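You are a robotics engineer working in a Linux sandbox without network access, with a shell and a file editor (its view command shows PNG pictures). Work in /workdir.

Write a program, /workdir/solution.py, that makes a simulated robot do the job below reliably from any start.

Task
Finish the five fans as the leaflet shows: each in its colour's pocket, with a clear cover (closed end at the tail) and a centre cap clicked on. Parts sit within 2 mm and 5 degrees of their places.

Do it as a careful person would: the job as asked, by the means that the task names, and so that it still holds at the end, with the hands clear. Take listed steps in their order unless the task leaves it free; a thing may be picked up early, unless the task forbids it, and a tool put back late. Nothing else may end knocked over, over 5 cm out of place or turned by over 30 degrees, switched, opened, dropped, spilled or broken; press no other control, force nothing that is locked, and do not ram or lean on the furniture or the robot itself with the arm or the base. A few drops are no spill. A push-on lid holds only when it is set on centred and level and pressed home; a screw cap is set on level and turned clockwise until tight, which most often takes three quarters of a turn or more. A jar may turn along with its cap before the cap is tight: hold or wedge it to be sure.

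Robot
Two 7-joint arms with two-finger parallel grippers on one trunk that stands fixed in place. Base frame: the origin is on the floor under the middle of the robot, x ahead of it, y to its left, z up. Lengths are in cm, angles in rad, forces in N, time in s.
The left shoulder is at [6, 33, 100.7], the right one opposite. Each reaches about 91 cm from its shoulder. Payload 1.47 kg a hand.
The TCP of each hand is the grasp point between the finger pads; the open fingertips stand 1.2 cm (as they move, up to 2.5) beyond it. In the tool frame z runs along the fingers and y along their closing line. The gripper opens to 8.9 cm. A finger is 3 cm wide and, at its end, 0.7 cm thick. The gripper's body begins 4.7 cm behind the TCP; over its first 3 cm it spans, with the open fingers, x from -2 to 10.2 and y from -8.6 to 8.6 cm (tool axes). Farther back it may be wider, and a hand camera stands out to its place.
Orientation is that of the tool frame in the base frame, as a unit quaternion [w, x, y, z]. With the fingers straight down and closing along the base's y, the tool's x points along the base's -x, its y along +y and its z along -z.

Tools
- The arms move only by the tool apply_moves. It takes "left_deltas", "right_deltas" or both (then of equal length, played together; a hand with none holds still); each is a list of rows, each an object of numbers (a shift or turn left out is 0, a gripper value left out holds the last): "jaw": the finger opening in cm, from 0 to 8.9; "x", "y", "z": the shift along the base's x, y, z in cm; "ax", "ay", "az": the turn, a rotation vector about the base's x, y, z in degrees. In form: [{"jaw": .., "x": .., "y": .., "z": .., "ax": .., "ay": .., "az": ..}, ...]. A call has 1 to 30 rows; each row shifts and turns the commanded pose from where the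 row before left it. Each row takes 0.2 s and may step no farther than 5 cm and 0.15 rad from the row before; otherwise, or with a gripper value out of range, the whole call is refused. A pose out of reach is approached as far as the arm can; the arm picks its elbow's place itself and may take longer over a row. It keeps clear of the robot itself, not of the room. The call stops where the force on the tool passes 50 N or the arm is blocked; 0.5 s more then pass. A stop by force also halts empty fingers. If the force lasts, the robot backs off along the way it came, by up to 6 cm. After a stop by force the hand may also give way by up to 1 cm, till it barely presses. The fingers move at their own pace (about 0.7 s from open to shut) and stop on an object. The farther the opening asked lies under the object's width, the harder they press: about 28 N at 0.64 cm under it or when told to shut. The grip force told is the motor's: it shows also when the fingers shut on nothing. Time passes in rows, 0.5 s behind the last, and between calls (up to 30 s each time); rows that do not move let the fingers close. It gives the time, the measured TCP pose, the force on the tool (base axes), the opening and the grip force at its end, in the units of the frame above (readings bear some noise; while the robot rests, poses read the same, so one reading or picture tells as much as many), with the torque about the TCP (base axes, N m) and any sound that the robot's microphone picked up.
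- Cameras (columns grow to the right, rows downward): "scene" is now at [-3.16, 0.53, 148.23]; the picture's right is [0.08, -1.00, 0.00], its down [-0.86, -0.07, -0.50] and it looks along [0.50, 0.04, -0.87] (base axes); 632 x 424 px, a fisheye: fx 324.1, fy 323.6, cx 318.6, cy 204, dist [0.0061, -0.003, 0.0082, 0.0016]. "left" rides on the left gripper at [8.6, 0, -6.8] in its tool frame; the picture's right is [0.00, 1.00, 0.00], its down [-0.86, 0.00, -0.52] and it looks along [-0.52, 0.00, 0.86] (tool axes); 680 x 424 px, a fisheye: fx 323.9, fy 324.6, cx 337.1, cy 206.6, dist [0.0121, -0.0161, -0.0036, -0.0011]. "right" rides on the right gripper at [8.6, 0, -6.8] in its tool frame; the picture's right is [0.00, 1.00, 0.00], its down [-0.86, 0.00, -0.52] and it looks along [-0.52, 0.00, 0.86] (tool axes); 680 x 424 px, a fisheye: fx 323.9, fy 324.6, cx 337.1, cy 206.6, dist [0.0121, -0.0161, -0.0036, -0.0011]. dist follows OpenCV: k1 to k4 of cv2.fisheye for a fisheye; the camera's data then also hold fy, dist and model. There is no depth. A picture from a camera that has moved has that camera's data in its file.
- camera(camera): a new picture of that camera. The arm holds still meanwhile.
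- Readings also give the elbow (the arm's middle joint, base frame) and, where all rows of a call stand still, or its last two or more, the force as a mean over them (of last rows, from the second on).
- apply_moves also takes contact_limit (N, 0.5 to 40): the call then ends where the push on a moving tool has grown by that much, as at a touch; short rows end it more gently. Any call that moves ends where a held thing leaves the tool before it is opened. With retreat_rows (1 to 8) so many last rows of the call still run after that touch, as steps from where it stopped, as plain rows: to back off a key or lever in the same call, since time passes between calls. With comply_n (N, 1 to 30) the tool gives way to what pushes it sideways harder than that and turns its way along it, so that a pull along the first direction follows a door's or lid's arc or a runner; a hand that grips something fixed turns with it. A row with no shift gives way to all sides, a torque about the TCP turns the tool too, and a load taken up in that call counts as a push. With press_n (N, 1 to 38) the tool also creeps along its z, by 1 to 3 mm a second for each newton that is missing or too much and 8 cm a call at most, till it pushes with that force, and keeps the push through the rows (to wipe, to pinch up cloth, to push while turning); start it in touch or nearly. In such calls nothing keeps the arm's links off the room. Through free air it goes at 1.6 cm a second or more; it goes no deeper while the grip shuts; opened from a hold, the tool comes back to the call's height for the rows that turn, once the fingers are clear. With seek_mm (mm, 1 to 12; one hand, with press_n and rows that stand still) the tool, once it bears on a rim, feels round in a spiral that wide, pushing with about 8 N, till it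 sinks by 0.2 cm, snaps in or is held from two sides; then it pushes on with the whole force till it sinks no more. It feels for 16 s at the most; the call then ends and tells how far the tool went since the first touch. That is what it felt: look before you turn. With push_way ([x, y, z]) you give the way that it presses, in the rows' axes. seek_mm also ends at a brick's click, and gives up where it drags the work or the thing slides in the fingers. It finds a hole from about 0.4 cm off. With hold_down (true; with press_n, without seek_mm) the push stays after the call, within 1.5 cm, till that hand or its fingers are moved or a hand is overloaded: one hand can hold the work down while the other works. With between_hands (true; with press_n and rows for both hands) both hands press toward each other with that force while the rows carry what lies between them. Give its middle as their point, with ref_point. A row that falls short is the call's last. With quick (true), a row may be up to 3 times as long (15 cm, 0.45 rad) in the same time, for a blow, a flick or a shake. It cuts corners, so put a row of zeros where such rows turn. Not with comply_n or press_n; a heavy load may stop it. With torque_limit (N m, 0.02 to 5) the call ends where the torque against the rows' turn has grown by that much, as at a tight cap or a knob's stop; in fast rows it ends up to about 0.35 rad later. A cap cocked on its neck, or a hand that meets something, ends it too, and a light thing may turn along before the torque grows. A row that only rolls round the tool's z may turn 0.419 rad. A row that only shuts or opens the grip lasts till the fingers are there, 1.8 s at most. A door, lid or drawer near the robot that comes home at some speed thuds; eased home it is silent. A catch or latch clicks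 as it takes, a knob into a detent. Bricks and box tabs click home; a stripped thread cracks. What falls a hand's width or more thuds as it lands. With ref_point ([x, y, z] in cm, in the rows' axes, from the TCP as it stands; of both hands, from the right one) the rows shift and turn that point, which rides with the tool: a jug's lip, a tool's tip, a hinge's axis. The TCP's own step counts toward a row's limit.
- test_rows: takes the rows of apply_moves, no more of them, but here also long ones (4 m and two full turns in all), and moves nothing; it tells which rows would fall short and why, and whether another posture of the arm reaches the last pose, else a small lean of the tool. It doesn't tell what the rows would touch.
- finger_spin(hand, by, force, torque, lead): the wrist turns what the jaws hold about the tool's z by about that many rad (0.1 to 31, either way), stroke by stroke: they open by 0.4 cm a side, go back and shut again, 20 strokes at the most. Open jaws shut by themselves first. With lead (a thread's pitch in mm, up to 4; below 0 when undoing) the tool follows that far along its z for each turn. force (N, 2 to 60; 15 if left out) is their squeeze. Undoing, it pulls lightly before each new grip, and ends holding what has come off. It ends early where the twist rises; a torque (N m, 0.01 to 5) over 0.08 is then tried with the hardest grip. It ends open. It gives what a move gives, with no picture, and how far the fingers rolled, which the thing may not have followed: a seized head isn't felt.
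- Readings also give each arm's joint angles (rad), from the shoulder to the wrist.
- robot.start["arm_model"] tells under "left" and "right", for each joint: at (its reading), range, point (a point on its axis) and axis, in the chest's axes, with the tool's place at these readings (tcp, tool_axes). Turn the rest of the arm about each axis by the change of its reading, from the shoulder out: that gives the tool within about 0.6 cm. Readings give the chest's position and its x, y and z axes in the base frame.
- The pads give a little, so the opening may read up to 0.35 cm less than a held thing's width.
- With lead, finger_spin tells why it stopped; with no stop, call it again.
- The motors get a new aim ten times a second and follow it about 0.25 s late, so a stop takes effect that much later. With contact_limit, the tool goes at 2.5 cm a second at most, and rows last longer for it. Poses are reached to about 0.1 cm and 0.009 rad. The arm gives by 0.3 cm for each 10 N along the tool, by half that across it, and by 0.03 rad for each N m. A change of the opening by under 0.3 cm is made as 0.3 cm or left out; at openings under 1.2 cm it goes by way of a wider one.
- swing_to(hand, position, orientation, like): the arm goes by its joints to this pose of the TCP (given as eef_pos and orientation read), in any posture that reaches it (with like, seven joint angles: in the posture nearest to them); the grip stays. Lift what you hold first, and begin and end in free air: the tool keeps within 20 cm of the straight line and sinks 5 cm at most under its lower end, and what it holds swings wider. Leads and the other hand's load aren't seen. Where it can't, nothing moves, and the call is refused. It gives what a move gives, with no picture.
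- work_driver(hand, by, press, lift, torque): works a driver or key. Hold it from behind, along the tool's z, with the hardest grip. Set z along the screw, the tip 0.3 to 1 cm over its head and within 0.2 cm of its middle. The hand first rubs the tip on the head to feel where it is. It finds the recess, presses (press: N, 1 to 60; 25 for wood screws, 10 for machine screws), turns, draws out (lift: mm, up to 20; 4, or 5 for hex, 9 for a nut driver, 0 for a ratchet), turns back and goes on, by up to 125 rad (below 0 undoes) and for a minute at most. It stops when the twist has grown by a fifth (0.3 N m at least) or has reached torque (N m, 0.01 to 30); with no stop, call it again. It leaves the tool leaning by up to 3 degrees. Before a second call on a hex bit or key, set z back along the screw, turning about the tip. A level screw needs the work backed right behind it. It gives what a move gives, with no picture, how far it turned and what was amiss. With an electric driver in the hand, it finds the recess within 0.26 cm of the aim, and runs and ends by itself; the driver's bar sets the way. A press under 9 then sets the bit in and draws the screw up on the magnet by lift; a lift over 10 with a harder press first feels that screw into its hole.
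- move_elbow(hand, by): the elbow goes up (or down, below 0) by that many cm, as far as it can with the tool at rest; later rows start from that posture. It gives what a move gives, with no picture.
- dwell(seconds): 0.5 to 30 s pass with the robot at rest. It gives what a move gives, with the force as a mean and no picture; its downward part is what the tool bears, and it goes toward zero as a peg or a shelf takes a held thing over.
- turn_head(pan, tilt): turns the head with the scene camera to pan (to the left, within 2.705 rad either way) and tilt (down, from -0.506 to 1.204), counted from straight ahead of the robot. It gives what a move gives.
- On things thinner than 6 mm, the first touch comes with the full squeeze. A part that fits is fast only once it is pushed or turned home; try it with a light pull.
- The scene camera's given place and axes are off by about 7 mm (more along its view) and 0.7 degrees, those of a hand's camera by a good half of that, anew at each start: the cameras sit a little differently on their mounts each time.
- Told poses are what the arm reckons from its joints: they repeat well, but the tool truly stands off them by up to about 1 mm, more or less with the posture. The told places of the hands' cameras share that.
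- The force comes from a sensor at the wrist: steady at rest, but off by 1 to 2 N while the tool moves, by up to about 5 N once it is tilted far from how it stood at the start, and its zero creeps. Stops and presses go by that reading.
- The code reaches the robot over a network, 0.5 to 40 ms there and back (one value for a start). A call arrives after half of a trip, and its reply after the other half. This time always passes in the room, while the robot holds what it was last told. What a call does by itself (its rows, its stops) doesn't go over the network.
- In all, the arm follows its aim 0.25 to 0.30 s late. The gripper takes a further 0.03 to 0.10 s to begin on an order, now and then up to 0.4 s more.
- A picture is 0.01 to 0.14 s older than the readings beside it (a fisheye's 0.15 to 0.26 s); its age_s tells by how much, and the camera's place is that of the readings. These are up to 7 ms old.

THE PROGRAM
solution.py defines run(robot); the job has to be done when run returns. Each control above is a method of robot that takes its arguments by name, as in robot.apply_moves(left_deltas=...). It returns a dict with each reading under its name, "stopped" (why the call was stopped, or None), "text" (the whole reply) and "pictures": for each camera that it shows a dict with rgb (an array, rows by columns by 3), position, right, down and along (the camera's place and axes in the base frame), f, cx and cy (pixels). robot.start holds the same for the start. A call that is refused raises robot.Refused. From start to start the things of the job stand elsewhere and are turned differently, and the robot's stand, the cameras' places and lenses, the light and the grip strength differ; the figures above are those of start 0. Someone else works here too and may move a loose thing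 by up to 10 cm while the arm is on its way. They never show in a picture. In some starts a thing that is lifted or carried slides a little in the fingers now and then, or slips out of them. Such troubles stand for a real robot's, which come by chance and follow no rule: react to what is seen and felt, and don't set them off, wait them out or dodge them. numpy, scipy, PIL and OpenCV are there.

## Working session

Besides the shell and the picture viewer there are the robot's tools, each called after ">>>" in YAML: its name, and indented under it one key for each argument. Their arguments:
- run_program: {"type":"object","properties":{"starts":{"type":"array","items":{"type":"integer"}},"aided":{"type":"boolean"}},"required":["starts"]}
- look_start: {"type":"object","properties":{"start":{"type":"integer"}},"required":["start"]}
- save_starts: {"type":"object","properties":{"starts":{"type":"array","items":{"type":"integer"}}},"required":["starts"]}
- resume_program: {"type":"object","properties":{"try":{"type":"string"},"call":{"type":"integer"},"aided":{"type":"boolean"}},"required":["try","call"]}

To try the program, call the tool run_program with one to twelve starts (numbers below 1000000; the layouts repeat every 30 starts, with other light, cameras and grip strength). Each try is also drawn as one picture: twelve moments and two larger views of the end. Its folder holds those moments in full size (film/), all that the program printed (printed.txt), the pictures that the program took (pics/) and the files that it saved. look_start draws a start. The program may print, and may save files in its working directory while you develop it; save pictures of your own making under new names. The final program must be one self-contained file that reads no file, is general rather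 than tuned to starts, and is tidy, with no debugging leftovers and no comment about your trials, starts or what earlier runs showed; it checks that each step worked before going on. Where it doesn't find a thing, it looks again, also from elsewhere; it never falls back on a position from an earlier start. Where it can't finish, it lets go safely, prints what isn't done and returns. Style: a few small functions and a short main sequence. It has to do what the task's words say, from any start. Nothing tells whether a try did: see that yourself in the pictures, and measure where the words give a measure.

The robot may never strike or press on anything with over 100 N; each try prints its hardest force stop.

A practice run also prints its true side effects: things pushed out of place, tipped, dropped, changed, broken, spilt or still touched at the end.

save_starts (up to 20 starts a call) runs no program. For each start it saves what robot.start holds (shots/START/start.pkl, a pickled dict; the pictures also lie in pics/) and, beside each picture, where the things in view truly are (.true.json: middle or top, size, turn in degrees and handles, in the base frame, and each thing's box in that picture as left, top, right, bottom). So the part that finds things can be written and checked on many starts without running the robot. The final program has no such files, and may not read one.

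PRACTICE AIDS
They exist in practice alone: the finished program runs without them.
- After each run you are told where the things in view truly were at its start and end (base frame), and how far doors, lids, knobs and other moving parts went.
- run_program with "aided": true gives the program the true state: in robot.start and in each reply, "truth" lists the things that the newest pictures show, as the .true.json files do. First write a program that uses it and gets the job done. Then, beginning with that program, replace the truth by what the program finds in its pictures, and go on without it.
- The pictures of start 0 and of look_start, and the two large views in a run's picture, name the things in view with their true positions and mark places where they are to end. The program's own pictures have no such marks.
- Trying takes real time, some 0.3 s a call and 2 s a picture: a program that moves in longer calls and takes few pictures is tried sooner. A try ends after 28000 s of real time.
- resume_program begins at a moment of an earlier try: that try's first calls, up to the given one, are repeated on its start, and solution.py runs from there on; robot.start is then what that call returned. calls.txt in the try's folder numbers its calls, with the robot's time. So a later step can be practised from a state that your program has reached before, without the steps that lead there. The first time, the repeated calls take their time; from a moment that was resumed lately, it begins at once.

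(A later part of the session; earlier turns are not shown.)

```bash
cd /workdir && cat src/e_plan.py src/f_skill.py
```

```text
# ---------------------------------------------------------------- choosing a grip

HOVER = {FAN: 7.0, COVER: 3.5, CAP: 3.5}    # how far above its grip the hand stops to look


@dataclass(eq=False)
class Grip:
    hold: np.ndarray        # the tool's pose in the part's frame once the fingers have closed
    approach: np.ndarray    # the same before that; the closing fingers line a skew part up
    width: float
    opening: float
    points: np.ndarray      # the room that the open and the closed hand need, in the tool frame
    cost: float
    fine: bool              # good enough to put the part in its place with


def make_grip(width, low, contact, along, yaw, tilt, skew=0, roll=0, cost=0.0, play=1.4):
    """A grip with the fingers' lowest corner at height low, and the pads centred contact above that."""
    lean, slant, tip = np.radians([tilt, abs(skew), abs(roll)])
    back = -contact * np.tan(lean)
    front = min(contact / max(np.tan(lean), 1e-6), 3 / np.cos(lean) + back)
    hand = pose(yaw=yaw) @ pose(-(back + front) / 2, 0, low, pitch=-tilt) @ DOWNWARD @ pose(1.5, 0, -TIP)
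    opening = min(8.9, (width + 3 * np.sin(slant)) / np.cos(slant) + play)
    approach = pose(along, 0, np.sin(tip) * (opening / 2 + 0.7), skew, 0, roll) @ hand
    return Grip(pose(along) @ hand, approach, width, opening, np.vstack([hand_points(opening), hand_points(width)]),
                cost + abs(tilt - 10) / 30 + abs(skew) / 12 + abs(roll) / 3 + 1.4 - play, cost == yaw == skew == roll == 0 and tilt <= 30)


def fouls_head(grip):
    """Whether a hand at a fan's handle would meet its head."""
    x, y, z = np.vstack([apply(tool, grip.points) for tool in (grip.hold, grip.approach)]).T
    return np.any((np.hypot(x, y) < 2.9) & (z < 7.2))


@lru_cache
def grips(kind):
    tilts = (0, 10, 20, 30, 40, 50, 57)
    if kind is CAP:
        return [make_grip(2.4, 0.2, 0.5, 0, 0, tilt, play=play) for tilt in tilts for play in (1.4, 0.7)]
    if kind is COVER:
        return [make_grip(3.2, 0.22, 0.55, *angles, cost=abs(angles[0]) / 4, play=play) for *angles, play
                in product((0, -2, 2), (0, 180), tilts, (0, -15, 15, -30, 30, -42, 42), (0, -5, 5), (1.4, 0.7))]
    at_handle = [make_grip(2.7, 1.0, 1.5, *angles, cost=abs(angles[0] + 5.5) / 4)
                 for angles in product((-5.5, -7.5, -9.5), (0, 180), tilts, (0, -15, 15, -30, 30))]
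    at_head = [make_grip(5.1, 3.7, 1.7, 0, yaw, tilt, cost=1.5) for yaw, tilt in product(range(0, 360, 10), tilts)]
    return [grip for grip in at_handle if not fouls_head(grip)] + at_head


def options(bench, arm, part, place, choices):
    """The grips that work with the part at this place, as {grip: (cost, the part's pose)}; a cap may be turned."""
    turns = np.array([pose(yaw=yaw) for yaw in range(0, 360, 5 if part.kind is CAP else 360)])
    pairs = list(product(choices, place @ turns))
    if not pairs:
        return {}
    tools = np.array([frame @ (grip.approach if place is part.pose else grip.hold) for grip, frame in pairs])
    costs = np.array([grip.cost for grip, _ in pairs]) + 0.002 * np.abs(bearing(tools[:, :, 0].T))
    points = np.array([grip.points for grip, _ in pairs])
    for margin, penalty in (0.1, np.inf), (0.35, 1.0), (0.8, 0.3):
        costs[depth_in(bench.relief(margin, part), tools, points) > -0.08] += penalty
    left = np.isfinite(costs) & (norm(tools[:, :2, 3] - 22 * tools[:, :2, 2] - arm.shoulder[:2], axis=1) < 74)
    costs[~left] = np.inf
    if left.any():
        costs[left] += np.maximum(arm.strain(tools[left]), arm.strain(raised(tools[left], 3.0)))
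    return {pairs[k][0]: (costs[k], pairs[k][1]) for k in np.argsort(-costs) if np.isfinite(costs[k])}


@dataclass
class Move:
    arm: Arm
    grip: Grip
    source: np.ndarray
    target: np.ndarray


def best_move(bench, part, source, target, choices):
    """The cheapest way for one hand to take the part from source to target; choices are grips by arm."""
    moves = []
    for arm, offered in choices.items():
        ends = options(bench, arm, part, target, offered)
        for grip, (cost, start) in options(bench, arm, part, source, list(ends)).items():
            moves.append((cost + ends[grip][0], Move(arm, grip, start, ends[grip][1])))
    for _, move in sorted(moves, key=lambda move: move[0])[:4]:
        arm, start, hold = move.arm, move.source @ move.grip.approach, move.grip.hold
        if (route(bench, arm, start, raised(move.target, 1.5) @ hold, part, hold)
                and route(bench, arm, arm.tool, raised(start, HOVER[part.kind]))):
            return move
    return None


def free_spots(bench, part, source, target):
    """Free places for the part on the table in front of the fixture, those nearest to its way first."""
    middle = pose(x=4.7 if part.kind is FAN else 0.0)
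    yaws = [0] if part.kind is CAP else [0, -45, 45, -90, 90, -135, 135, 180]
    spots = [(bench.fixture @ pose(x, y, TABLE - bench.fixture[2, 3], yaw) @ middle, abs(yaw))
             for x, y, yaw in product((-31, -26, -21, -12, -3), range(-48, 49, 8), yaws)]
    relief, outline = bench.relief(2.5, part), underside(part.kind)
    spots = [(apart(spot, source) + apart(spot, target) + yaw / 6, spot) for spot, yaw in spots
             if relief(apply(spot, outline)).max() == TABLE]
    return [spot for _, spot in sorted(spots, key=lambda spot: spot[0])]


def plan(bench, part, pockets):
    """The part's next move and the pocket where it ends, or None for a stop on the way to change grips."""
    fine = {arm: [grip for grip in grips(part.kind) if grip.fine] for arm in bench.arms}
    for pocket in pockets:
        move = best_move(bench, part, part.pose, bench.seat(part.kind, pocket), fine)
        if move:
            return move, pocket
    seat, fetching = bench.seat(part.kind, pockets[0]), {}
    for arm in bench.arms:
        possible = options(bench, arm, part, part.pose, grips(part.kind))
        fetching[arm] = sorted(possible, key=lambda grip: possible[grip][0])[:8]
    for spot in free_spots(bench, part, part.pose, seat)[:80]:
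        move = best_move(bench, part, part.pose, spot, fetching)
        if move and best_move(bench, part, spot, seat, fine):
            return move, None
    raise Setback(f"no hand can fetch the {part.kind.name} at {part.pose[:2, 3].round()}")


# ---------------------------------------------------------------- handling the parts

def refit(views, kind, guess, spread, least=0.55):
    """The true pose of a thing that should be about at the guess."""
    found, match = fit(views, kind, guess, spread, (12, 8, 5, 3, 2, 2))
    check("refit %.2f" % match, kind, found, guess)  #D
    if match < least:
        raise Setback(f"the {kind.name} is not where it should be")
    return found


def take(bench, part, move):
    """Pick a part up; it is looked at from above and once more between the open fingers."""
    arm, grip, part.pose = move.arm, move.grip, move.source
    use(bench, arm)
    travel(bench, arm, raised(part.pose @ grip.approach, HOVER[part.kind]))
    arm.set_jaw(grip.opening)
    spread = (0.5, 0.5, 0.06, 0.01 if part.kind is CAP else 3.0, 0.2, 0.2)
    for _ in range(2):
        part.pose = refit([arm.look()], part.kind, part.pose, spread)
        short = arm.shift(part.pose @ grip.approach, 0.5, contact_limit=4)
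        note("down", short)  #D
        if short > 0.4:
            raise Setback(f"the fingers met something beside the {part.kind.name}")
    along, _, up = offset(arm.tool @ inv(grip.approach), part.pose)[:3]
    arm.set_jaw(grip.width - 0.9)
    note("closed", arm.jaw, along, up)  #D
    if not grip.width - 0.5 < arm.jaw < max(grip.width + 0.5, grip.opening - 1.0):
        raise Setback(f"the fingers did not close on the {part.kind.name}")
    bench.loose.remove(part)
    arm.load, arm.hold = part, pose(-along, 0, -up) @ grip.hold


def release(arm):
    """Open the fingers and rise; returns the part that was held."""
    part, arm.load = arm.load, None
    part.pose = arm.tool @ inv(arm.hold)
    arm.set_jaw(min(8.9, arm.jaw + 1.3))
    arm.shift(raised(arm.tool, 3.0))
    return part


def set_down(bench, arm, spot):
    travel(bench, arm, raised(spot, 1.0) @ arm.hold)
    arm.shift(raised(spot, -0.4) @ arm.hold, 0.15, contact_limit=3)
    part = release(arm)
    part.pose = pose(*part.pose[:2, 3], TABLE, bearing(part.pose[:, 0]))
    bench.loose.append(part)


def check_hold(arm, view):
    """Measure how the part lies in the fingers."""
    told = arm.tool @ inv(arm.hold)
    seen = refit([view], arm.load.kind, told, (0.4, 0.15, 0.2, 1.0, 2.0, 0.3))
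    arm.hold = inv(seen) @ arm.tool


def lower_in(arm, place, top, bottom, asides):
    """Lower the held part from top to bottom over its place; where it lands on a rim, try a little aside."""
    for aside in asides:
        goal = place @ pose(*aside) @ arm.hold
        arm.shift(raised(goal, top), 0.3)
        short = arm.shift(raised(goal, bottom), 0.08, contact_limit=2.5)
        note("lower", aside, short, offset(goal, arm.tool) * (1, -1, -1, -1, -1, 1))  #D
        if short < 0.28 or arm.snapped:
            return pose(*aside)
        arm.shift(raised(arm.tool, top - bottom - short))
    raise Setback(f"the {arm.load.kind.name} does not go in")


def round_about(step):
    return [(0, 0)] + [(step * np.cos(a), step * np.sin(a)) for a in np.radians(range(0, 360, 60))]


def press_home(arm):
    for force in (18, 28, 38):
        if not arm.snapped:
            arm.rows([{}] * 6, press_n=force, push_way=[0, 0, -1])
            note("press", force, arm.snapped, arm.tool[:3, 3])  #D
    if not arm.snapped:
        raise Setback(f"the {arm.load.kind.name} did not click")


def sight_fan(bench, view, pocket):
    fan = bench.placed[FAN, pocket]
    fan.pose = refit([view], FAN, fan.pose, (0.3, 0.3, 0.1, 0.3, 0.05, 0.05), 0.4)
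    return fan.pose


def sight_pocket(bench, views, pocket):
    return refit(views, FIXTURE, bench.fixture, (0.2, 0.2, 0.05, 0.1, 0.05, 0.05), 0.3) @ POCKETS[pocket]


def seat_fan(bench, arm, pocket, target):
    """Lower the fan between the pocket's guides, feeling round if it lands on one."""
    travel(bench, arm, raised(target, 2.0) @ arm.hold)
    view = arm.look()
    check_hold(arm, view)
    seat = sight_pocket(bench, [view], pocket)
    arm.shift(raised(seat, 1.3) @ arm.hold, 0.3)
    arm.shift(raised(seat, -0.3) @ arm.hold, 0.1, contact_limit=5)
    for _ in range(3):
        note("fan at", offset(seat, arm.tool @ inv(arm.hold)))  #D
        if offset(seat, arm.tool @ inv(arm.hold))[2] < 0.08:
            break
        arm.rows([{}] * 3, press_n=8, seek_mm=4, push_way=[0, 0, -1])
    if offset(seat, arm.tool @ inv(arm.hold))[2] > 0.25:
        raise Setback("the fan does not go into its pocket")
    fan = release(arm)
    seen = refit([arm.look()], FAN, seat, (0.3, 0.3, 0.2, 2.0, 1.0, 1.0))
    if np.any(np.abs(offset(seat, seen)) > (0.4, 0.4, 0.3, 2, 2, 2.5)):
        raise Setback("the fan does not sit in its pocket")
    fan.pose = seat


def click_cover(bench, arm, pocket, target):
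    """Set the open end over the handle's walls, lay the cover down, slide it up to the head and press."""
    travel(bench, arm, target @ pose(x=-1.5, z=2.2) @ arm.hold)
    view = arm.look()
    check_hold(arm, view)
    seat = sight_fan(bench, view, pocket) @ COVER.seat
    nose_down = pose(x=4.5) @ pose(pitch=4) @ pose(x=-4.8)
    aside = lower_in(arm, seat @ nose_down, 1.2, 0.25, [(0, y) for y in (0, 0.1, -0.1, 0, 0.2, -0.2, 0.3, -0.3)])
    short = arm.shift(seat @ aside @ pose(x=-0.3, z=0.1) @ arm.hold, 0.08, contact_limit=4)
    note("level", short, offset(seat, arm.tool @ inv(arm.hold)))  #D
    if short > 0.42:
        raise Setback("the cover does not lie down")
    arm.shift(seat @ aside @ pose(z=0.05) @ arm.hold, 0.08)
    press_home(arm)
    release(arm)


def click_cap(bench, arm, pocket, target):
    travel(bench, arm, pose(x=-2.5, z=2.0) @ target @ arm.hold)
    seat = frame_of(target[:3, :3], (sight_fan(bench, arm.look(), pocket) @ CAP.seat)[:3, 3])
    arm.shift(raised(seat, 1.5) @ arm.hold)
    lower_in(arm, seat, 1.0, 0.17, round_about(0.3))
    press_home(arm)
    release(arm)


def let_go(bench, arm):
    """Bring a hand into a safe state: its load set down, its fingers open and raised."""
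    if arm.load:
        here, grip = arm.tool @ inv(arm.hold), Grip(arm.hold, arm.hold, arm.jaw, arm.jaw, hand_points(arm.jaw + 1.3), 0.0, False)
        for spot in free_spots(bench, arm.load, here, here)[:60]:
            for _, spot in options(bench, arm, arm.load, spot, [grip]).values():
                if route(bench, arm, arm.tool, raised(spot, 1.0) @ arm.hold, arm.load, arm.hold):
                    return set_down(bench, arm, spot)
        arm.shift(raised(arm.tool, -12), 0.5, contact_limit=3)
        bench.loose.append(release(arm))
    elif arm.tool[2, 3] < TABLE + 14:
        arm.set_jaw(min(8.9, arm.jaw + 0.8))
        arm.shift(raised(arm.tool, TABLE + 14 - arm.tool[2, 3]))


# ---------------------------------------------------------------- the job

def next_step(bench, kind, pockets):
    """Bring the nearest loose part of this kind to its place, or nearer to it."""
    for side in (0, 1, -1) if len(pockets) < len(POCKETS) else (1, 0, -1) if kind is FAN else (-1, 0, 1):
        parts = [part for part in bench.loose if part.kind is kind and part.pocket in (None, *pockets)]
        if parts:
            break
        survey_side(bench, side)
    else:
        raise Setback(f"no {kind.name} is to be seen")
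    part = min(parts, key=lambda part: part.pose[0, 3])
    move, pocket = plan(bench, part, pockets if part.pocket is None else [part.pocket])
    note("PLAN", kind.name, pocket, move.arm.name, offset(np.eye(4), move.source)[:4], "->", offset(np.eye(4), move.target)[:4], offset(np.eye(4), move.grip.approach @ DOWNWARD))  #D
    bench.busy, move.arm.snapped = (move.arm, part), False
    take(bench, part, move)
    if pocket is None:
        set_down(bench, move.arm, move.target)
    else:
        {FAN: seat_fan, COVER: click_cover, CAP: click_cap}[kind](bench, move.arm, pocket, move.target)
        bench.placed[kind, pocket] = part
        note("PLACED", kind.name, pocket)  #D
    bench.busy = None


def recover(bench):
    """Wind up a step that went wrong: let go, forget where its part was, and look for it anew."""
    arm, part = bench.busy
    let_go(bench, arm)
    bench.busy, bench.disturbed = None, True
    bench.loose = [thing for thing in bench.loose if thing is not part]
    survey(bench, [(arm.tool @ pose(z=TIP))[:2, 3]])


def fill(bench, kind):
    """Put a part of this kind on every pocket; after a setback, let go, look again and go on."""
    for _ in range(25):
        pockets = [n for n in range(len(POCKETS)) if (kind, n) not in bench.placed]
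        if not pockets:
            return
        try:
            if bench.busy:
                recover(bench)
            next_step(bench, kind, pockets)
        except Setback as setback:
            print(f"Setback: {setback}.")
            note("SETBACK", setback); dump()  #D
    raise Setback(f"not all {kind.name}s are in place")


def run(robot):
    bench = Bench(robot)
    try:
        for arm in bench.arms:
            arm.swing(rest_pose(arm), arm.postures(rest_pose(arm)[None])[0])
        find_fixture(bench)
        find_furniture(bench, [view for arm in bench.arms for view in calibrate(bench, arm)])
        survey_side(bench, -1)
        survey_side(bench, 1)
        for kind in FAN, COVER, CAP:
            fill(bench, kind)
    except Setback as setback:
        print(f"Not finished: {setback}.")
    for arm in bench.arms:
        let_go(bench, arm)
        travel(bench, arm, rest_pose(arm))
```

```bash
cd /workdir && cat src/z_debug.py dev/rv.py dev/t6.py dev/plantest.py dev/mkexp.sh; ls; ls tries 2>/dev/null | tail -20
```

```text
# ================= development hooks
import time as _time, pickle as _pickle, traceback as _tb
np.set_printoptions(precision=2, suppress=True, linewidth=200)
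_S = dict(calls=0, t=0.0, truth=[], log=None, views=[], fits=[])
def _fmt(a): return "%.2f" % a if isinstance(a, (float, np.floating)) else str(np.round(a, 2).tolist()) if isinstance(a, np.ndarray) or (isinstance(a, tuple) and len(a) == 2) else str(a)
def note(*a):
    _S["log"].write("[%d %.0f] " % (_S["calls"], _S["t"]) + " ".join(map(_fmt, a)) + "\n"); _S["log"].flush()
def _tpose(t):
    k = FAN if "unfinished" in t["name"] else COVER if "cover" in t["name"] else CAP if "cap" in t["name"] else None
    T = pose(*t["centre"], t["yaw"] + 90) @ pose(z=-t["size"][2] / 2)
    return k, (T @ pose(4.7) if k is FAN else T), t
def check(tag, kind, T, guess=None):
    odd = [(t["name"][-5:], t["centre"], t["yaw"], t["tilt"]) for t in _S["truth"] if t["tilt"] > 8 and _tpose(t)[0]]
    if odd and odd != _S.get("odd"): note("ODD", odd); _S["odd"] = odd
    c = [(tt, t) for k, tt, t in map(_tpose, _S["truth"]) if k is kind]
    s = ""
    if c:
        tt, t = min(c, key=lambda c: norm((c[0] - T)[:3, 3])); e = offset(T, tt)
        s = "true " + _fmt(e[:3 if kind is CAP else 4]) + (" tilt %s" % t["tilt"] if t["tilt"] else "")
    note(tag, kind.name, offset(np.eye(4), T) if guess is None else offset(guess, T), s)
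    _S["fits"].append((_S["calls"], tag, kind.name, T, guess))
def dump():
    pass
class _Spy:
    def __init__(s, robot): s._r = robot; s.start = robot.start; s.Refused = robot.Refused
    def __getattr__(s, name):
        def call(**kw):
            r = getattr(s._r, name)(**kw); _S["calls"] += 1; _S["t"] = r.get("time", _S["t"])
            if name == "swing_to" and np.abs(np.array(r[kw["hand"] + "_joint angles"]) - kw["like"]).max() > 0.25: note("   >> unlike", np.array(kw["like"]), np.array(r[kw["hand"] + "_joint angles"]))
            if name == "camera": _S["truth"] = r.get("truth", [])
            heard = [l for l in r["text"].split("\n") if l.startswith("heard")]
            if heard or (r.get("stopped") and "contact_limit" not in kw and "seek_mm" not in kw): note("   >>", name, r.get("stopped"), heard)
            return r
        return call
_look = Arm.look
def _spy_look(arm):
    v = _look(arm); _S["views"].append((_S["calls"], arm.name, arm.mount, arm.tool, arm.jaw, _S["truth"])); return v
Arm.look = _spy_look
_run = run
def run(robot):
    _S["log"] = open("notes.txt", "w"); t0 = _time.process_time(); w0 = _time.time()
    try: _run(_Spy(robot))
    except Exception: note(_tb.format_exc()); print("CRASH", _tb.format_exc()[-400:])
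    note("cpu", _time.process_time() - t0, "wall", _time.time() - w0)
    _pickle.dump({k: _S[k] for k in ("views", "fits")}, open("dbg.pkl", "wb"))
# load the views of a run: V[call] = View
import sys,pickle,json,glob,os
exec(open('/workdir/solution.py').read()); _S['log']=sys.stdout
from PIL import Image
def load(run):
    D=pickle.load(open(f'/workdir/runs/{run}/dbg.pkl','rb')); V={}; TR={}
    fs=sorted(f for f in glob.glob(f'/workdir/runs/{run}/pics/*.png') if 'scene' not in f and not os.path.basename(f).startswith('000'))
    assert len(fs)==len(D['views']),(len(fs),len(D['views']))
    class L(dict):
        def __missing__(s,c):
            f,(call,name,mount,tool,jaw,truth)=idx[c]
            p=json.load(open(f[:-4]+'.json')); p['rgb']=np.array(Image.open(f).convert('RGB')); v=View(p,mount,tool,jaw); v.tool=tool; v.truth=truth; v.file=f; s[c]=v; return v
    idx={r[0]:(f,r) for f,r in zip(fs,D['views'])}
    V=L(); V.calls=list(idx); return V,D['fits']
def draw(v,things=(),scale=1):
    im=cv2.resize(np.uint8(v.rgb)[...,::-1].copy(),None,fx=scale,fy=scale,interpolation=cv2.INTER_CUBIC)
    for k,T in things:
        for p in v.project(apply(T,k.edges(v.eye(T))[:,0])): cv2.circle(im,np.int32(np.round((p+.5)*scale-.5)).tolist(),1,(0,0,255),-1)
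    return im
def mont(ims,path,cols=2):
    while len(ims)%cols: ims=ims+[ims[0]*0]
    cv2.imwrite(path,np.vstack([np.hstack(ims[i:i+cols]) for i in range(0,len(ims),cols)]))
exec(open('dev/rv.py').read())
rows=[]
for run in sys.argv[1:]:
    V,F=load(run); c0=min(c for c,tag,k,T,g in F if k=='cover'); vs=[V[c] for c in V.calls if c<=c0][-6:]
    seen={}
    for v in vs:
        for k,T,t in map(_tpose,v.truth):
            if k is COVER: seen[tuple(t['centre'])]=T
    for T in list(seen.values())[::4]:
        ims=[]
        for end in (1,-1):
            v=max(vs,key=lambda v:(end*v.eye(T)[0]-4.8)/norm(v.eye(T))**2*(sample(v.free,v.project(apply(T,np.array([[end*4.8,0,0]])))[None])[0,0]>.5))
            g=np.stack(np.meshgrid(np.linspace(7,2.5,110)*end,np.linspace(2.6,-2.6,130),[0.0],indexing='ij'),-1)[:,:,0]
            im=np.uint8(np.clip(sample(v.rgb,v.project(apply(T,g.reshape(-1,3))).reshape(110,130,2))*1.4,0,255))[...,::-1].copy()
            cv2.putText(im,'%s %.2f'%('open' if end>0 else 'shut',(end*v.eye(T)[0]-4.8)/v.eye(T)[2]),(2,12),0,.45,(0,255,255)); cv2.line(im,(0,53),(8,53),(0,0,255)); ims.append(im)
        rows.append(np.vstack(ims))
cv2.imwrite('v/a.png',np.hstack(rows))
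import sys,pickle,time; sys.path.insert(0,'dev')
exec(open('solution.py').read()); _S['log']=open('/dev/null','w')
from lay import layout
FY={}
class R: pass
def mkbench(s):
    r=R(); r.start=pickle.load(open(f'shots/{s}/start.pkl','rb')); b=Bench(r)
    v=View(r.start['pictures']['scene']); g=sweep([v],FIXTURE,(55,75,-15,20),PLATE,np.arange(-3,3.1,1.5),.3)[0]
    x=63.3 if g[0,3]<65.8 else 68.3; y=round((g[1,3]-2)/5)*5+2; F=pose(x,y,75); b.fixture=F
    T=layout(s); tr=[t for t in T if 'tray' in t['name']]; lf=[t for t in T if 'finishing' in t['name']]
    if tr: tray=pose(*tr[0]['centre'][:2],74,tr[0]['yaw']+90)
    else: tray=fit([v],TRAY,sweep([v],TRAY,(x-12,x+12,y-45,y-25),74,np.arange(-6,6.1,1.5))[0],(1,1,.02,3,.02,.02),(3,2))[0]; tray=pose(x-2,y-32.2,74) if apart(tray,pose(x-2,y-32.2))<2.2 else tray
    leaf=pose(*lf[0]['centre'][:2],74,lf[0]['yaw']+90) if lf else F@pose(22.4,0,-1)
    b.furniture=[Thing(FIXTURE,F),Thing(NEIGHBOUR,F),Thing(LEAFLET,leaf),Thing(TRAY,tray)]
    for k,P,t in map(_tpose,T):
        if k and (k is not CAP or 'centre' in t['name']): b.loose.append(Thing(k,P))
    for a in b.arms: a.tool=rest_pose(a); a.joints=a.postures(a.tool[None])[0]
    return b
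if __name__=='__main__':
  for s in map(int,sys.argv[1:]):
    b=mkbench(s); t0=time.time(); out=[]; rng=np.random.default_rng(s)
    fans=sorted([t for t in b.loose if t.kind is FAN],key=lambda t:-t.pose[0,3])
    for t,p in zip(fans,[0,2,4,3,1]): t.pocket=p
    for kind in FAN,COVER,CAP:
        for _ in range(12):
            parts=[p for p in b.loose if p.kind is kind]
            if not parts: break
            pockets=[n for n in range(5) if (kind,n) not in b.placed and (kind is FAN or (FAN,n) in b.placed)]
            if not pockets: break
            part=min(parts,key=lambda p:p.pose[0,3])
            try: m,pk=plan(b,part,pockets if part.pocket is None else [part.pocket])
            except Setback as e: out.append('FAIL %s'%e); b.loose.remove(part); continue
            o=offset(np.eye(4),m.grip.approach@DOWNWARD); h=offset(np.eye(4),m.grip.hold@DOWNWARD); sk=offset(m.grip.hold@pose(),m.grip.approach)
            sk=offset(np.eye(4),m.grip.approach@inv(m.grip.hold))
            out.append(f"{m.arm.name[0].upper()}{'>' if pk is None else pk}t{-h[4]:.0f}"+(f"s{sk[3]:.0f}" if abs(sk[3])>1 else '')+(f"r{sk[5]:.0f}" if abs(sk[5])>1 else '')+('H' if m.grip.width>4 else ''))
            if not route(b,m.arm,rest_pose(m.arm),raised(m.source@m.grip.approach,7 if kind is FAN else 3.5)): out.append('NOROUTE')
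            part.pose=m.target
            if pk is not None: b.loose.remove(part); b.placed[kind,pk]=part
        out.append('|')
    print(s,b.fixture[:2,3],' '.join(out),'%.0fs'%(time.time()-t0),flush=True)
#!/bin/bash
# usage: dev/mkexp.sh file.py : library + experiment (defines exp(robot))
cd /workdir; cat src/[a-y]_*.py $1 > /tmp/e.py; echo "run = exp" >> /tmp/e.py; cat /tmp/e.py src/z_debug.py > solution.py
python3 -c "import ast;ast.parse(open('solution.py').read())"
build.sh
dev
pics
runs
shots
solution.py
src
start0
v
```

```bash
cd /workdir && ls runs | tail -20; grep -v "found\|hue\|refit\|down\|closed" runs/019_start0/notes.txt | cut -c1-200 | head -150
```

```text
010_start17
010_start20
010_start26
010_start28
010_start3
010_start7
010_start8
011_start0
012_start0
013_start0
014_start0
015_start0
016_start0
017_start0
018_start0
019_start0
019_start13
019_start3
019_start7
020_start7
[5 9] fixture [64.0, 6.19, 74.94, -0.57, -0.02, -0.01] 0.92
[23 29] calibrated 6 [0.24, 0.42, 0.45, 0.06, 0.16, 0.01, -0.27, 0.02, 0.03, 0.72, 0.01, -0.0] 0.93
[43 53] calibrated 6 [-0.35, -0.0, -0.65, -0.17, 0.13, -0.17, -0.32, 0.34, -0.0, 0.93, -0.0, -0.01] 0.95
[43 53] leaflet [86.53, 6.64, 74.0, 0.1, 0.0, -0.0] 0.74
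[43 53] tray [61.46, -25.28, 73.98, 0.01, -0.0, 0.01] 0.94
[62 74] direction 0.14
[62 74] direction 0.08
[62 74] direction 0.00
[62 74] direction 0.04
[62 74] direction 0.11
[82 104] PLAN fan 1 left [56.44, 32.74, 74.01, 0.16] -> [63.4, 14.47, 75.0, 0.08] [-5.72, 0.0, 3.77, 0.0, -10.0, -0.0]
[86 116] SETBACK the fan is not where it should be
[97 127] PLAN fan None left [52.14, 39.21, 74.03, 3.11] -> [42.08, 30.94, 74.0, 0.08] [-0.19, -0.03, 6.47, 10.0, -10.0, -0.0]
[112 149] PLAN fan 1 right [42.15, 30.95, 74.0, 0.14] -> [63.4, 14.47, 75.0, 0.08] [-5.72, 0.0, 3.77, 0.0, -10.0, -0.0]
[130 177] fan at [0.02, -0.02, -0.03, -0.29, 0.21, -0.28]
[134 180] PLACED fan 1
[134 180] PLAN fan 3 left [56.79, 44.35, 73.98, 8.8] -> [63.42, -0.53, 75.0, 0.08] [-5.72, 0.0, 3.77, 0.0, -10.0, -0.0]
[158 213] fan at [-0.05, 0.05, 0.12, -0.17, 0.03, 0.09]
[159 230] fan at [-0.02, -0.08, -0.07, -0.76, -0.66, -0.08]
[163 235] PLACED fan 3
[163 235] PLAN fan 0 left [67.7, 43.47, 74.02, 168.5] -> [63.39, 21.97, 75.0, 0.08] [-5.5, 0.0, 3.55, 0.0, 0.0, -0.0]
[185 265] fan at [0.03, -0.07, -0.03, -0.22, 0.12, -0.01]
[189 268] PLACED fan 0
[189 268] PLAN fan 4 left [69.84, 55.62, 74.05, 11.38] -> [63.43, -8.03, 75.0, 0.08] [-5.72, 0.0, 3.77, 0.0, -10.0, -0.0]
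[210 293] ODD [('d fan', [58.4, -8.1, 81.9], -90.0, 36)]
[210 293] SETBACK the fan is not where it should be
[227 316] PLAN fan 4 left [40.21, -9.08, 73.96, 1.39] -> [63.43, -8.03, 75.0, 0.08] [-5.72, 0.0, 3.77, 0.0, -10.0, -0.0]
[245 344] fan at [-0.06, 0.01, -0.04, -0.14, 0.5, 0.12]
[249 347] PLACED fan 4
[249 347] PLAN fan 2 left [78.85, 33.64, 74.03, 0.21] -> [63.41, 6.97, 75.0, 0.08] [-5.72, 0.0, 3.77, 0.0, -10.0, -0.0]
[271 377] fan at [-0.03, -0.15, -0.0, -0.41, 0.5, -0.44]
[275 380] PLACED fan 2
[275 380] PLAN cover 0 right [49.39, -23.14, 74.41, 93.12] -> [55.87, 21.97, 77.51, 0.07] [-0.39, 0.0, 2.99, 0.0, -10.0, -0.0]
[297 408] lower [0, 0] 0.59 [-0.18, -0.11, 0.86, 0.14, -0.58, 0.14]
[300 414] lower [0.0, 0.1] 0.04 [-0.15, -0.22, 0.31, 0.01, -0.12, 0.48]
[301 416] level 0.21 [-0.1, 0.12, 0.31, -0.09, 0.2, 0.02]
[303 419]    >> apply_moves None ['heard: snap']
[303 419] press 18 True [55.58, 22.05, 80.49]
[305 422] PLACED cover 0
[305 422] PLAN cover 1 right [55.42, -23.15, 74.41, 88.23] -> [55.98, 14.43, 77.51, 0.09] [-0.39, 0.0, 2.99, 0.0, -10.0, -0.0]
[328 451] lower [0, 0] 0.09 [0.14, -0.02, 0.32, -0.03, -0.04, -0.2]
[329 453] level 0.19 [-0.27, 0.06, 0.28, -0.03, 0.4, 0.04]
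[331 457] press 18 False [55.66, 14.58, 80.53]
[332 458]    >> apply_moves None ['heard: snap']
[332 458] press 28 True [55.6, 14.55, 80.38]
[334 461] PLACED cover 1
[334 461] PLAN cover 2 right [61.36, -23.18, 74.33, 91.06] -> [55.88, 7.0, 77.52, 0.14] [-0.39, 0.0, 2.99, 0.0, -10.0, -0.0]
[357 489] lower [0, 0] 0.85 [0.21, -0.02, 1.09, -0.42, 0.27, -0.04]
[360 492] lower [0.0, 0.1] 0.77 [0.17, 0.01, 1.01, 0.16, -0.3, -0.02]
[363 495] lower [0.0, -0.1] 0.78 [0.14, -0.02, 1.02, -0.08, 0.04, 0.2]
[366 500] lower [0, 0] -0.01 [0.04, -0.04, 0.24, -0.08, 0.04, 0.09]
[367 502] level 0.09 [-0.29, -0.03, 0.19, -0.1, -0.32, -0.35]
[368 503]    >> apply_moves None ['heard: snap']
[370 505] PLACED cover 2
[370 505] PLAN cover 3 right [67.38, -23.16, 74.38, 85.8] -> [55.87, -0.51, 77.5, 0.16] [-0.39, 0.0, 2.99, 0.0, -10.0, -0.0]
[391 533] lower [0, 0] -0.00 [0.08, 0.02, 0.24, -0.13, 0.17, -0.01]
[392 535] level 0.20 [-0.26, 0.05, 0.3, 0.34, -0.07, 0.08]
[394 538]    >> apply_moves None ['heard: snap']
[394 538] press 18 True [55.62, -0.46, 80.45]
[396 541] PLACED cover 3
[396 541] PLAN cover None right [74.06, -24.33, 74.37, -100.85] -> [37.45, -17.07, 74.0, 0.08] [-0.39, -0.26, 3.24, -0.88, -9.96, 5.08]
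[413 560] PLAN cover 4 left [37.51, -17.03, 74.0, -0.24] -> [55.88, -8.1, 77.53, 0.09] [-0.39, 0.0, 2.99, 0.0, -10.0, -0.0]
[431 579] SETBACK the fan is not where it should be
[448 600] direction 0.07
[448 600] PLAN cover 4 left [37.6, -9.03, 73.93, 0.24] -> [55.88, -8.1, 77.53, 0.09] [-0.39, 0.0, 2.99, 0.0, -10.0, -0.0]
[463 616] SETBACK the fan is not where it should be
[480 637] direction 0.03
[480 637] PLAN cover 4 left [37.54, -9.04, 73.98, -0.06] -> [55.88, -8.1, 77.53, 0.09] [-0.39, 0.0, 2.99, 0.0, -10.0, -0.0]
[495 655] SETBACK the fan is not where it should be
[512 678] direction 0.05
[512 678] PLAN cover 4 left [37.65, -9.1, 73.94, 0.27] -> [55.88, -8.1, 77.53, 0.09] [-0.39, 0.0, 2.99, 0.0, -10.0, -0.0]
[529 700] lower [0, 0] 0.07 [0.03, 0.05, 0.32, 0.1, -0.1, -0.06]
[530 702] level 0.39 [-0.26, 0.08, 0.48, -0.02, 2.52, 0.04]
[532 705]    >> apply_moves None ['heard: snap']
[532 705] press 18 True [55.62, -8.07, 80.51]
[534 708] PLACED cover 4
[534 708] PLAN cap 0 left [35.04, -29.62, 73.98, -5.0] -> [63.44, 21.91, 81.15, -0.03] [-0.34, 0.0, 2.97, 0.0, -10.0, -0.0]
[555 732] lower [0, 0] 0.01 [0.05, 0.01, 0.18, 0.27, 0.01, -0.08]
[556 734]    >> apply_moves None ['heard: snap']
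[556 734] press 18 True [63.03, 22.03, 84.23]
[558 737] PLACED cap 0
[558 737] PLAN cap 1 right [49.13, -41.12, 74.0, -9.96] -> [63.42, 14.46, 81.14, 34.88] [-0.34, 0.0, 2.97, 0.0, -10.0, -0.0]
[580 765] lower [0, 0] 0.04 [0.08, -0.0, 0.2, 0.4, -0.16, 0.23]
[581 766]    >> apply_moves None ['heard: snap']
[581 766] press 18 True [63.21, 14.4, 84.16]
[583 769] PLACED cap 1
[583 769] PLAN cap 2 right [58.63, -40.36, 74.01, 0.03] -> [63.39, 6.9, 81.14, 4.96] [-0.34, 0.0, 2.97, 0.0, -10.0, -0.0]
[606 798] lower [0, 0] 0.02 [0.03, 0.01, 0.19, -0.24, -0.22, -0.0]
[607 800] press 18 False [63.07, 6.95, 84.25]
[608 802]    >> apply_moves None ['heard: snap']
[608 802] press 28 True [63.23, 7.0, 84.03]
[610 804] PLACED cap 2
[610 804] PLAN cap 3 right [68.74, -38.39, 73.99, 0.02] -> [63.32, -0.59, 81.13, -0.12] [-0.34, 0.0, 2.97, 0.0, -10.0, -0.0]
[633 831] lower [0, 0] 0.02 [0.09, 0.02, 0.17, -0.1, 0.01, -0.13]
[634 833] press 18 False [63.2, -0.45, 83.99]
[635 835] press 28 False [63.21, -0.46, 83.96]
[636 836] press 38 False [63.19, -0.48, 83.94]
[636 836] SETBACK the cap did not click
[653 855] PLAN cap 3 left [42.48, -0.98, 73.98, 0.05] -> [63.39, -0.54, 81.11, -0.14] [-0.34, 0.0, 2.97, 0.0, -10.0, -0.0]
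[671 878] lower [0, 0] 0.03 [0.08, -0.0, 0.19, -0.1, 0.12, 0.1]
[672 880]    >> apply_moves None ['heard: snap']
[672 880] press 18 True [63.13, -0.65, 84.17]
[674 883] PLACED cap 3
[674 883] PLAN cap 4 right [89.18, -30.03, 74.01, 0.01] -> [63.3, -8.08, 81.14, 24.96] [-0.26, 0.0, 3.16, 0.0, -30.0, -0.0]
[697 912] lower [0, 0] 0.06 [0.09, 0.09, 0.22, -0.4, 0.26, -0.29]
[698 914]    >> apply_moves None ['heard: snap']
[698 914] press 18 True [63.26, -8.09, 84.23]
[700 917] PLACED cap 4
[704 921] cpu 43.62 wall 1026.31
```

```bash
cd /workdir && cat dev/t5.py; cat dev/lay.py; ls shots | wc -l; ls dev
```

```text
exec(open('dev/rv.py').read())
for run in sys.argv[1:]:
    V,F=load(run); c0=min(c for c,tag,k,T,g in F if k=='cover'); vs=[V[c] for c in V.calls if c<=c0][-6:]
    seen={}
    for v in vs:
        for k,T,t in map(_tpose,v.truth):
            if k is COVER: seen[tuple(t['centre'])]=T
    out=[]
    for T in seen.values():
        r=[fit(vs,COVER,T@pose(yaw=y)) for y in (0,180)]
        out.append('%.2f/%.2f'%(r[0][1],r[1][1]))
    print(run,out)
import json,pickle,numpy as np,cv2,sys
sys.path.insert(0,'dev')
def layout(s):
    th={}
    for c in('scene','left','right'):
        for t in json.load(open(f'shots/{s}/pics/000_{c}.true.json'))['things']:
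            th[(t['name'],tuple(t['centre']))]=t
    return list(th.values())
if __name__=='__main__':
  from mont import mont
  ims=[]
  K=3.0
  for s in range(30):
    T=layout(s); im=np.full((int(75*K),int(135*K),3),255,np.uint8)
    px=lambda x,y:(int((72-y)*K*8),int((102-x)*K*8))
    def box(c,l,w,yaw,col):
        a=np.radians(yaw);u=np.array([np.cos(a),np.sin(a)]);v=np.array([-u[1],u[0]])
        cv2.fillPoly(im,[np.int32([px(*(np.array(c[:2])+i*l/2*u+j*w/2*v)) for i,j in((1,1),(1,-1),(-1,-1),(-1,1))])],col,cv2.LINE_AA,3)
    tr=[t for t in T if 'tray' in t['name']]
    cov=[t for t in T if 'cover' in t['name'] and t['centre'][2]>74.9]
    if tr: F=np.array(tr[0]['centre'][:2])+[2,32.2]
    else: F=np.array([np.mean([c['centre'][0] for c in cov])+2,np.median([c['centre'][1] for c in cov])+30.1])
    box(F+[-5.8,0],19.6,38.6,0,(170,170,170)); box(F+[22.9,-.4],19.3,42,0,(200,230,240)); box(F-[2,32.2],31,18.4,0,(210,210,210) if tr else (235,210,235))
    for sy in(33,-33):
        for r in(72.5,83): cv2.circle(im,px(6,sy),int(r*K*8),(200,200,255),1,cv2.LINE_AA,3)
    for t in T:
        c=np.array(t['centre'][:2]);a=np.radians(t['yaw']+90);u=np.array([np.cos(a),np.sin(a)])
        if 'unfinished' in t['name']:
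            box(c,14.6,2.7,t['yaw']+90,(200,100,0)); cv2.circle(im,px(*(c+4.7*u)),int(2.6*K*8),(200,100,0),-1,cv2.LINE_AA,3)
        elif 'cover' in t['name']:
            box(c,9.6,3.2,t['yaw']+90,(0,160,0)); box(c-4.4*u,.8,3.2,t['yaw']+90,(0,0,0))
        elif 'cap' in t['name']: cv2.circle(im,px(*c),int(1.2*K*8),(0,0,220),-1,cv2.LINE_AA,3)
        elif 'tray' not in t['name'] and 'leaf' not in t['name']: box(c,t['size'][1],t['size'][0],t['yaw']+90,(0,140,255))
    cv2.putText(im,str(s),(3,14),0,.5,(0,0,0),1); cv2.rectangle(im,(0,0),(im.shape[1]-1,im.shape[0]-1),(0,0,0))
    ims.append(im)
  mont(ims,5,'v/a.png')
30
ba.py
base.py
cam.py
collect010.py
diag.py
edge.py
fitfan.py
fitjig.py
fix0.pkl
grip.py
head.py
lay.py
mkexp.sh
mont.py
o1.py
o2.py
plantest.py
r1.py
rv.py
show.py
start0.pkl
t1.py
t2.py
t3.py
t4.py
t5.py
t6.py
t_ik.py
tab.py
vis.py
```

```bash
cd /workdir && grep -v "found\|hue\|refit\|down\|closed\|direction\|press\|snap" runs/019_start13/notes.txt | cut -c1-180 | sed -n 6,200p | awk 'NR<=75'
```

```text
[82 103] PLAN fan 3 left [55.49, 32.7, 74.0, -11.39] -> [63.26, -10.45, 75.0, -0.03] [-5.72, 0.0, 3.77, 0.0, -10.0, -0.0]
[102 138] fan at [-0.06, -0.01, 0.39, 0.06, -0.0, -0.34]
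[103 156] fan at [0.05, -0.12, -0.14, -1.33, 0.69, -0.44]
[107 159] PLACED fan 3
[107 159] PLAN fan 1 left [56.55, 22.68, 73.99, 4.31] -> [63.27, 4.55, 75.0, -0.03] [-5.72, 0.0, 3.77, 0.0, -10.0, -0.0]
[112 164] SETBACK the fan is not where it should be
[121 173]    >> unlike [0.46, 0.01, 0.0, 2.15, 0.0, 0.9, -0.0] [0.21, 0.01, 0.25, 2.15, -0.0, 0.9, 0.01]
[123 174] PLAN fan 1 right [47.43, 27.06, 73.99, 5.65] -> [63.27, 4.55, 75.0, -0.03] [-5.72, 0.0, 3.77, 0.0, -10.0, -0.0]
[142 206] fan at [-0.03, -0.03, 0.54, -0.16, -0.19, -0.41]
[143 215] fan at [-0.23, -0.08, -0.09, -0.07, 1.31, 0.5]
[147 218] PLACED fan 1
[147 218] PLAN fan None left [69.46, 45.71, 74.03, -171.28] -> [64.99, 45.05, 74.0, -0.03] [-5.28, -0.0, 3.77, 180.0, -10.0, -0.0]
[166 245] PLAN fan 4 left [64.98, 45.02, 74.0, 0.01] -> [63.26, -17.95, 75.0, -0.03] [-5.72, 0.0, 3.77, 0.0, -10.0, -0.0]
[190 280] fan at [0.01, -0.05, 0.57, -0.18, -0.02, 0.04]
[191 287] fan at [-0.04, -0.02, -0.1, -0.18, 1.6, 0.04]
[195 290] PLACED fan 4
[195 290] PLAN fan 2 left [78.32, 27.23, 74.04, 8.55] -> [63.26, -2.95, 75.0, -0.03] [-5.72, 0.0, 3.77, 0.0, -10.0, -0.0]
[209 309]    >> unlike [0.79, 0.02, -0.16, 2.67, -0.35, 0.34, 1.02] [0.47, 0.02, 0.15, 2.67, -0.36, 0.34, 1.02]
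[216 319] fan at [-0.01, -0.01, 0.55, -0.03, -0.05, 0.01]
[217 326] fan at [-0.07, 0.08, -0.18, 0.5, 1.79, 0.55]
[221 329] PLACED fan 2
[221 329] PLAN fan None left [80.74, 35.83, 74.02, -167.47] -> [64.98, 29.05, 74.0, -0.03] [0.38, -0.22, 6.61, 150.0, -20.0, -0.0]
[244 360] PLAN fan 0 left [65.0, 29.05, 74.0, -0.12] -> [63.27, 12.05, 75.0, -0.03] [-5.72, 0.0, 3.77, 0.0, -10.0, -0.0]
[263 384] fan at [-0.08, 0.04, 0.38, 0.15, 0.11, -0.22]
[264 401] fan at [-0.14, 0.06, -0.11, 0.77, 0.8, 0.3]
[268 405] PLACED fan 0
[268 405] PLAN cover 0 right [49.25, -33.01, 74.43, 93.0] -> [55.92, 11.97, 77.52, -0.01] [-0.39, 0.0, 2.99, 0.0, -10.0, -0.0]
[290 434] lower [0, 0] 0.07 [-0.02, 0.06, 0.33, -0.02, 0.09, 0.24]
[291 436] level 0.22 [-0.08, 0.03, 0.32, -0.25, 0.08, -0.2]
[296 444] PLACED cover 0
[296 444] PLAN cover 1 right [54.87, -31.81, 74.37, -92.67] -> [55.87, 4.53, 77.49, -0.05] [-0.39, 0.0, 2.99, 0.0, -10.0, -0.0]
[319 470] lower [0, 0] -0.03 [0.01, 0.03, 0.22, 0.05, -0.09, -0.01]
[320 472] level 0.37 [-0.14, -0.02, 0.47, -0.16, 1.04, 0.23]
[324 478] PLACED cover 1
[324 478] PLAN cover 2 right [61.27, -32.98, 74.38, 91.05] -> [55.9, -3.02, 77.51, 0.03] [-0.39, 0.0, 2.99, 0.0, -10.0, -0.0]
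[339 497]    >> unlike [0.3, 0.02, 0.13, 2.73, 0.23, 0.23, -0.54] [0.01, 0.03, 0.42, 2.72, 0.21, 0.23, -0.53]
[346 508] lower [0, 0] 0.10 [0.1, 0.03, 0.34, -0.08, 0.06, -0.23]
[347 510] level 0.26 [-0.24, 0.05, 0.35, 0.13, 0.73, -0.13]
[352 518] PLACED cover 2
[352 518] PLAN cover 3 right [67.25, -32.99, 74.39, 85.85] -> [55.87, -10.54, 77.52, 0.05] [-0.39, 0.0, 2.99, 0.0, -10.0, -0.0]
[366 535]    >> unlike [0.22, -0.01, 0.14, 2.77, 0.25, 0.22, -0.55] [-0.13, -0.01, 0.48, 2.76, 0.27, 0.23, -0.57]
[371 542] SETBACK the fan is not where it should be
[385 557] PLAN cover 3 left [37.28, -10.9, 74.05, -0.09] -> [55.87, -10.54, 77.52, 0.05] [-0.39, 0.0, 2.99, 0.0, -10.0, -0.0]
[400 574] SETBACK the fan is not where it should be
[416 594] PLAN cover 3 left [37.27, -10.85, 74.01, -0.01] -> [55.87, -10.54, 77.52, 0.05] [-0.39, 0.0, 2.99, 0.0, -10.0, -0.0]
[433 615] lower [0, 0] 0.81 [0.07, -0.09, 1.05, -0.11, -0.15, 0.2]
[436 618] lower [0.0, 0.1] 0.80 [0.12, 0.04, 1.04, 0.26, -0.15, -0.25]
[439 622] lower [0.0, -0.1] 0.83 [0.06, -0.01, 1.08, -0.34, 0.19, 0.3]
[442 627] lower [0, 0] 0.03 [0.1, -0.02, 0.27, 0.23, -0.38, 0.32]
[443 628] level 0.34 [-0.25, -0.04, 0.43, -0.18, 2.24, 0.33]
[448 636] PLACED cover 3
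[448 636] PLAN cover 4 right [73.26, -33.0, 74.4, 92.01] -> [55.88, -18.05, 77.53, -0.01] [-0.39, 0.0, 2.99, 0.0, -10.0, -0.0]
[471 669] lower [0, 0] 0.06 [0.02, 0.01, 0.31, -0.02, -0.04, -0.01]
[472 671] level 0.22 [-0.23, 0.07, 0.32, -0.01, -0.17, 0.11]
[477 679] PLACED cover 4
[477 679] PLAN cap 0 right [35.96, -41.11, 73.98, 35.15] -> [63.19, 12.06, 81.13, 30.16] [-0.34, 0.0, 2.97, 0.0, -10.0, -0.0]
[499 705] lower [0, 0] 0.06 [0.02, 0.0, 0.23, -0.38, -0.32, 0.28]
[502 709] PLACED cap 0
[502 709] PLAN cap 1 right [51.37, -45.52, 74.0, -89.83] -> [63.16, 4.46, 81.14, 29.92] [-0.06, 0.0, 3.11, -0.0, -20.0, -0.0]
[523 737] lower [0, 0] 0.01 [0.01, 0.0, 0.19, -0.23, 0.13, -0.22]
[527 744] PLACED cap 1
[527 744] PLAN cap 2 right [58.77, -52.43, 73.9, 0.07] -> [63.28, -2.96, 81.14, 0.05] [-0.34, 0.0, 2.97, 0.0, -10.0, -0.0]
[543 763]    >> unlike [0.12, -0.01, -0.03, 2.78, -0.08, 0.2, 0.18] [-0.23, -0.01, 0.33, 2.78, -0.07, 0.2, 0.18]
[551 772] lower [0, 0] 0.19 [0.04, -0.05, 0.36, 0.19, 0.12, -0.11]
[554 778] SETBACK the cap did not click
[571 796] PLAN cap 2 left [42.3, -2.89, 74.0, 0.18] -> [63.29, -2.9, 81.09, -0.05] [-0.34, 0.0, 2.97, 0.0, -10.0, -0.0]
[589 818] lower [0, 0] 0.05 [-0.01, -0.0, 0.23, -0.05, 0.01, -0.12]
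[592 824] SETBACK the cap did not click
[612 848] PLAN cap 2 left [42.32, -2.91, 73.98, 0.15] -> [63.27, -2.99, 81.1, 0.23] [-0.34, 0.0, 2.97, 0.0, -10.0, -0.0]
[631 872] lower [0, 0] -0.03 [-0.0, -0.11, 0.14, 0.18, -0.22, 0.57]
[634 877] SETBACK the cap did not click
[654 902] PLAN cap 2 left [42.29, -2.88, 74.01, 0.16] -> [63.21, -3.04, 81.13, 0.33] [-0.34, 0.0, 2.97, 0.0, -10.0, -0.0]
[672 926] lower [0, 0] 0.08 [0.0, -0.06, 0.25, 0.38, -0.22, -0.23]
[676 932] PLACED cap 2
[676 932] PLAN cap 3 right [78.9, -45.11, 74.01, -9.87] -> [63.33, -10.6, 81.14, -0.21] [-0.34, 0.0, 2.97, 0.0, -10.0, -0.0]
```

```bash
cd /workdir && grep -v "hue\|down\|direction" runs/019_start13/notes.txt | cut -c1-190 | tail -32; tail -5 runs/019_start13/calls.txt | cut -c1-400
```

```text
[715 981] refit 1.00 cap [-0.02, 0.01, -0.0, -0.0, 0.0, 0.0] true [-0.06, -0.15, -0.07]
[717 983] closed 2.40 -0.04 0.00
[732 1004] PLAN cap 4 left [42.21, -18.88, 74.0, 0.02] -> [63.29, -18.01, 81.1, -40.26] [-0.06, 0.0, 3.11, -0.0, -20.0, -0.0]
[732 1004] SETBACK the right arm has no clear way
[732 1004] SETBACK the right arm has no clear way
[732 1004] SETBACK there is no place to look from
[732 1004] SETBACK there is no place to look from
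[732 1004] SETBACK there is no place to look from
[732 1004] SETBACK there is no place to look from
[732 1004] SETBACK there is no place to look from
[732 1004] SETBACK there is no place to look from
[732 1004] SETBACK there is no place to look from
[732 1004] SETBACK there is no place to look from
[732 1004] SETBACK there is no place to look from
[732 1004] SETBACK there is no place to look from
[732 1004] SETBACK there is no place to look from
[732 1004] SETBACK there is no place to look from
[732 1004] SETBACK there is no place to look from
[732 1004] SETBACK there is no place to look from
[732 1004] SETBACK there is no place to look from
[735 1014] Traceback (most recent call last):
  File "solution.py", line 1069, in run
    try: _run(_Spy(robot))
         ~~~~^^^^^^^^^^^^^
  File "solution.py", line 1025, in run
    travel(bench, arm, rest_pose(arm))
    ~~~~~~^^^^^^^^^^^^^^^^^^^^^^^^^^^^
  File "solution.py", line 532, in travel
    raise Setback(f"the {arm.name} arm has no clear way")
<run_path>.Setback: the right arm has no clear way

[735 1014] cpu 49.11 wall 1132.54
731 1003.0 s apply_moves
732 1004.0 s apply_moves
733 1012.0 s swing_to
734 1013.0 s apply_moves
735 1014.5 s apply_moves
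```

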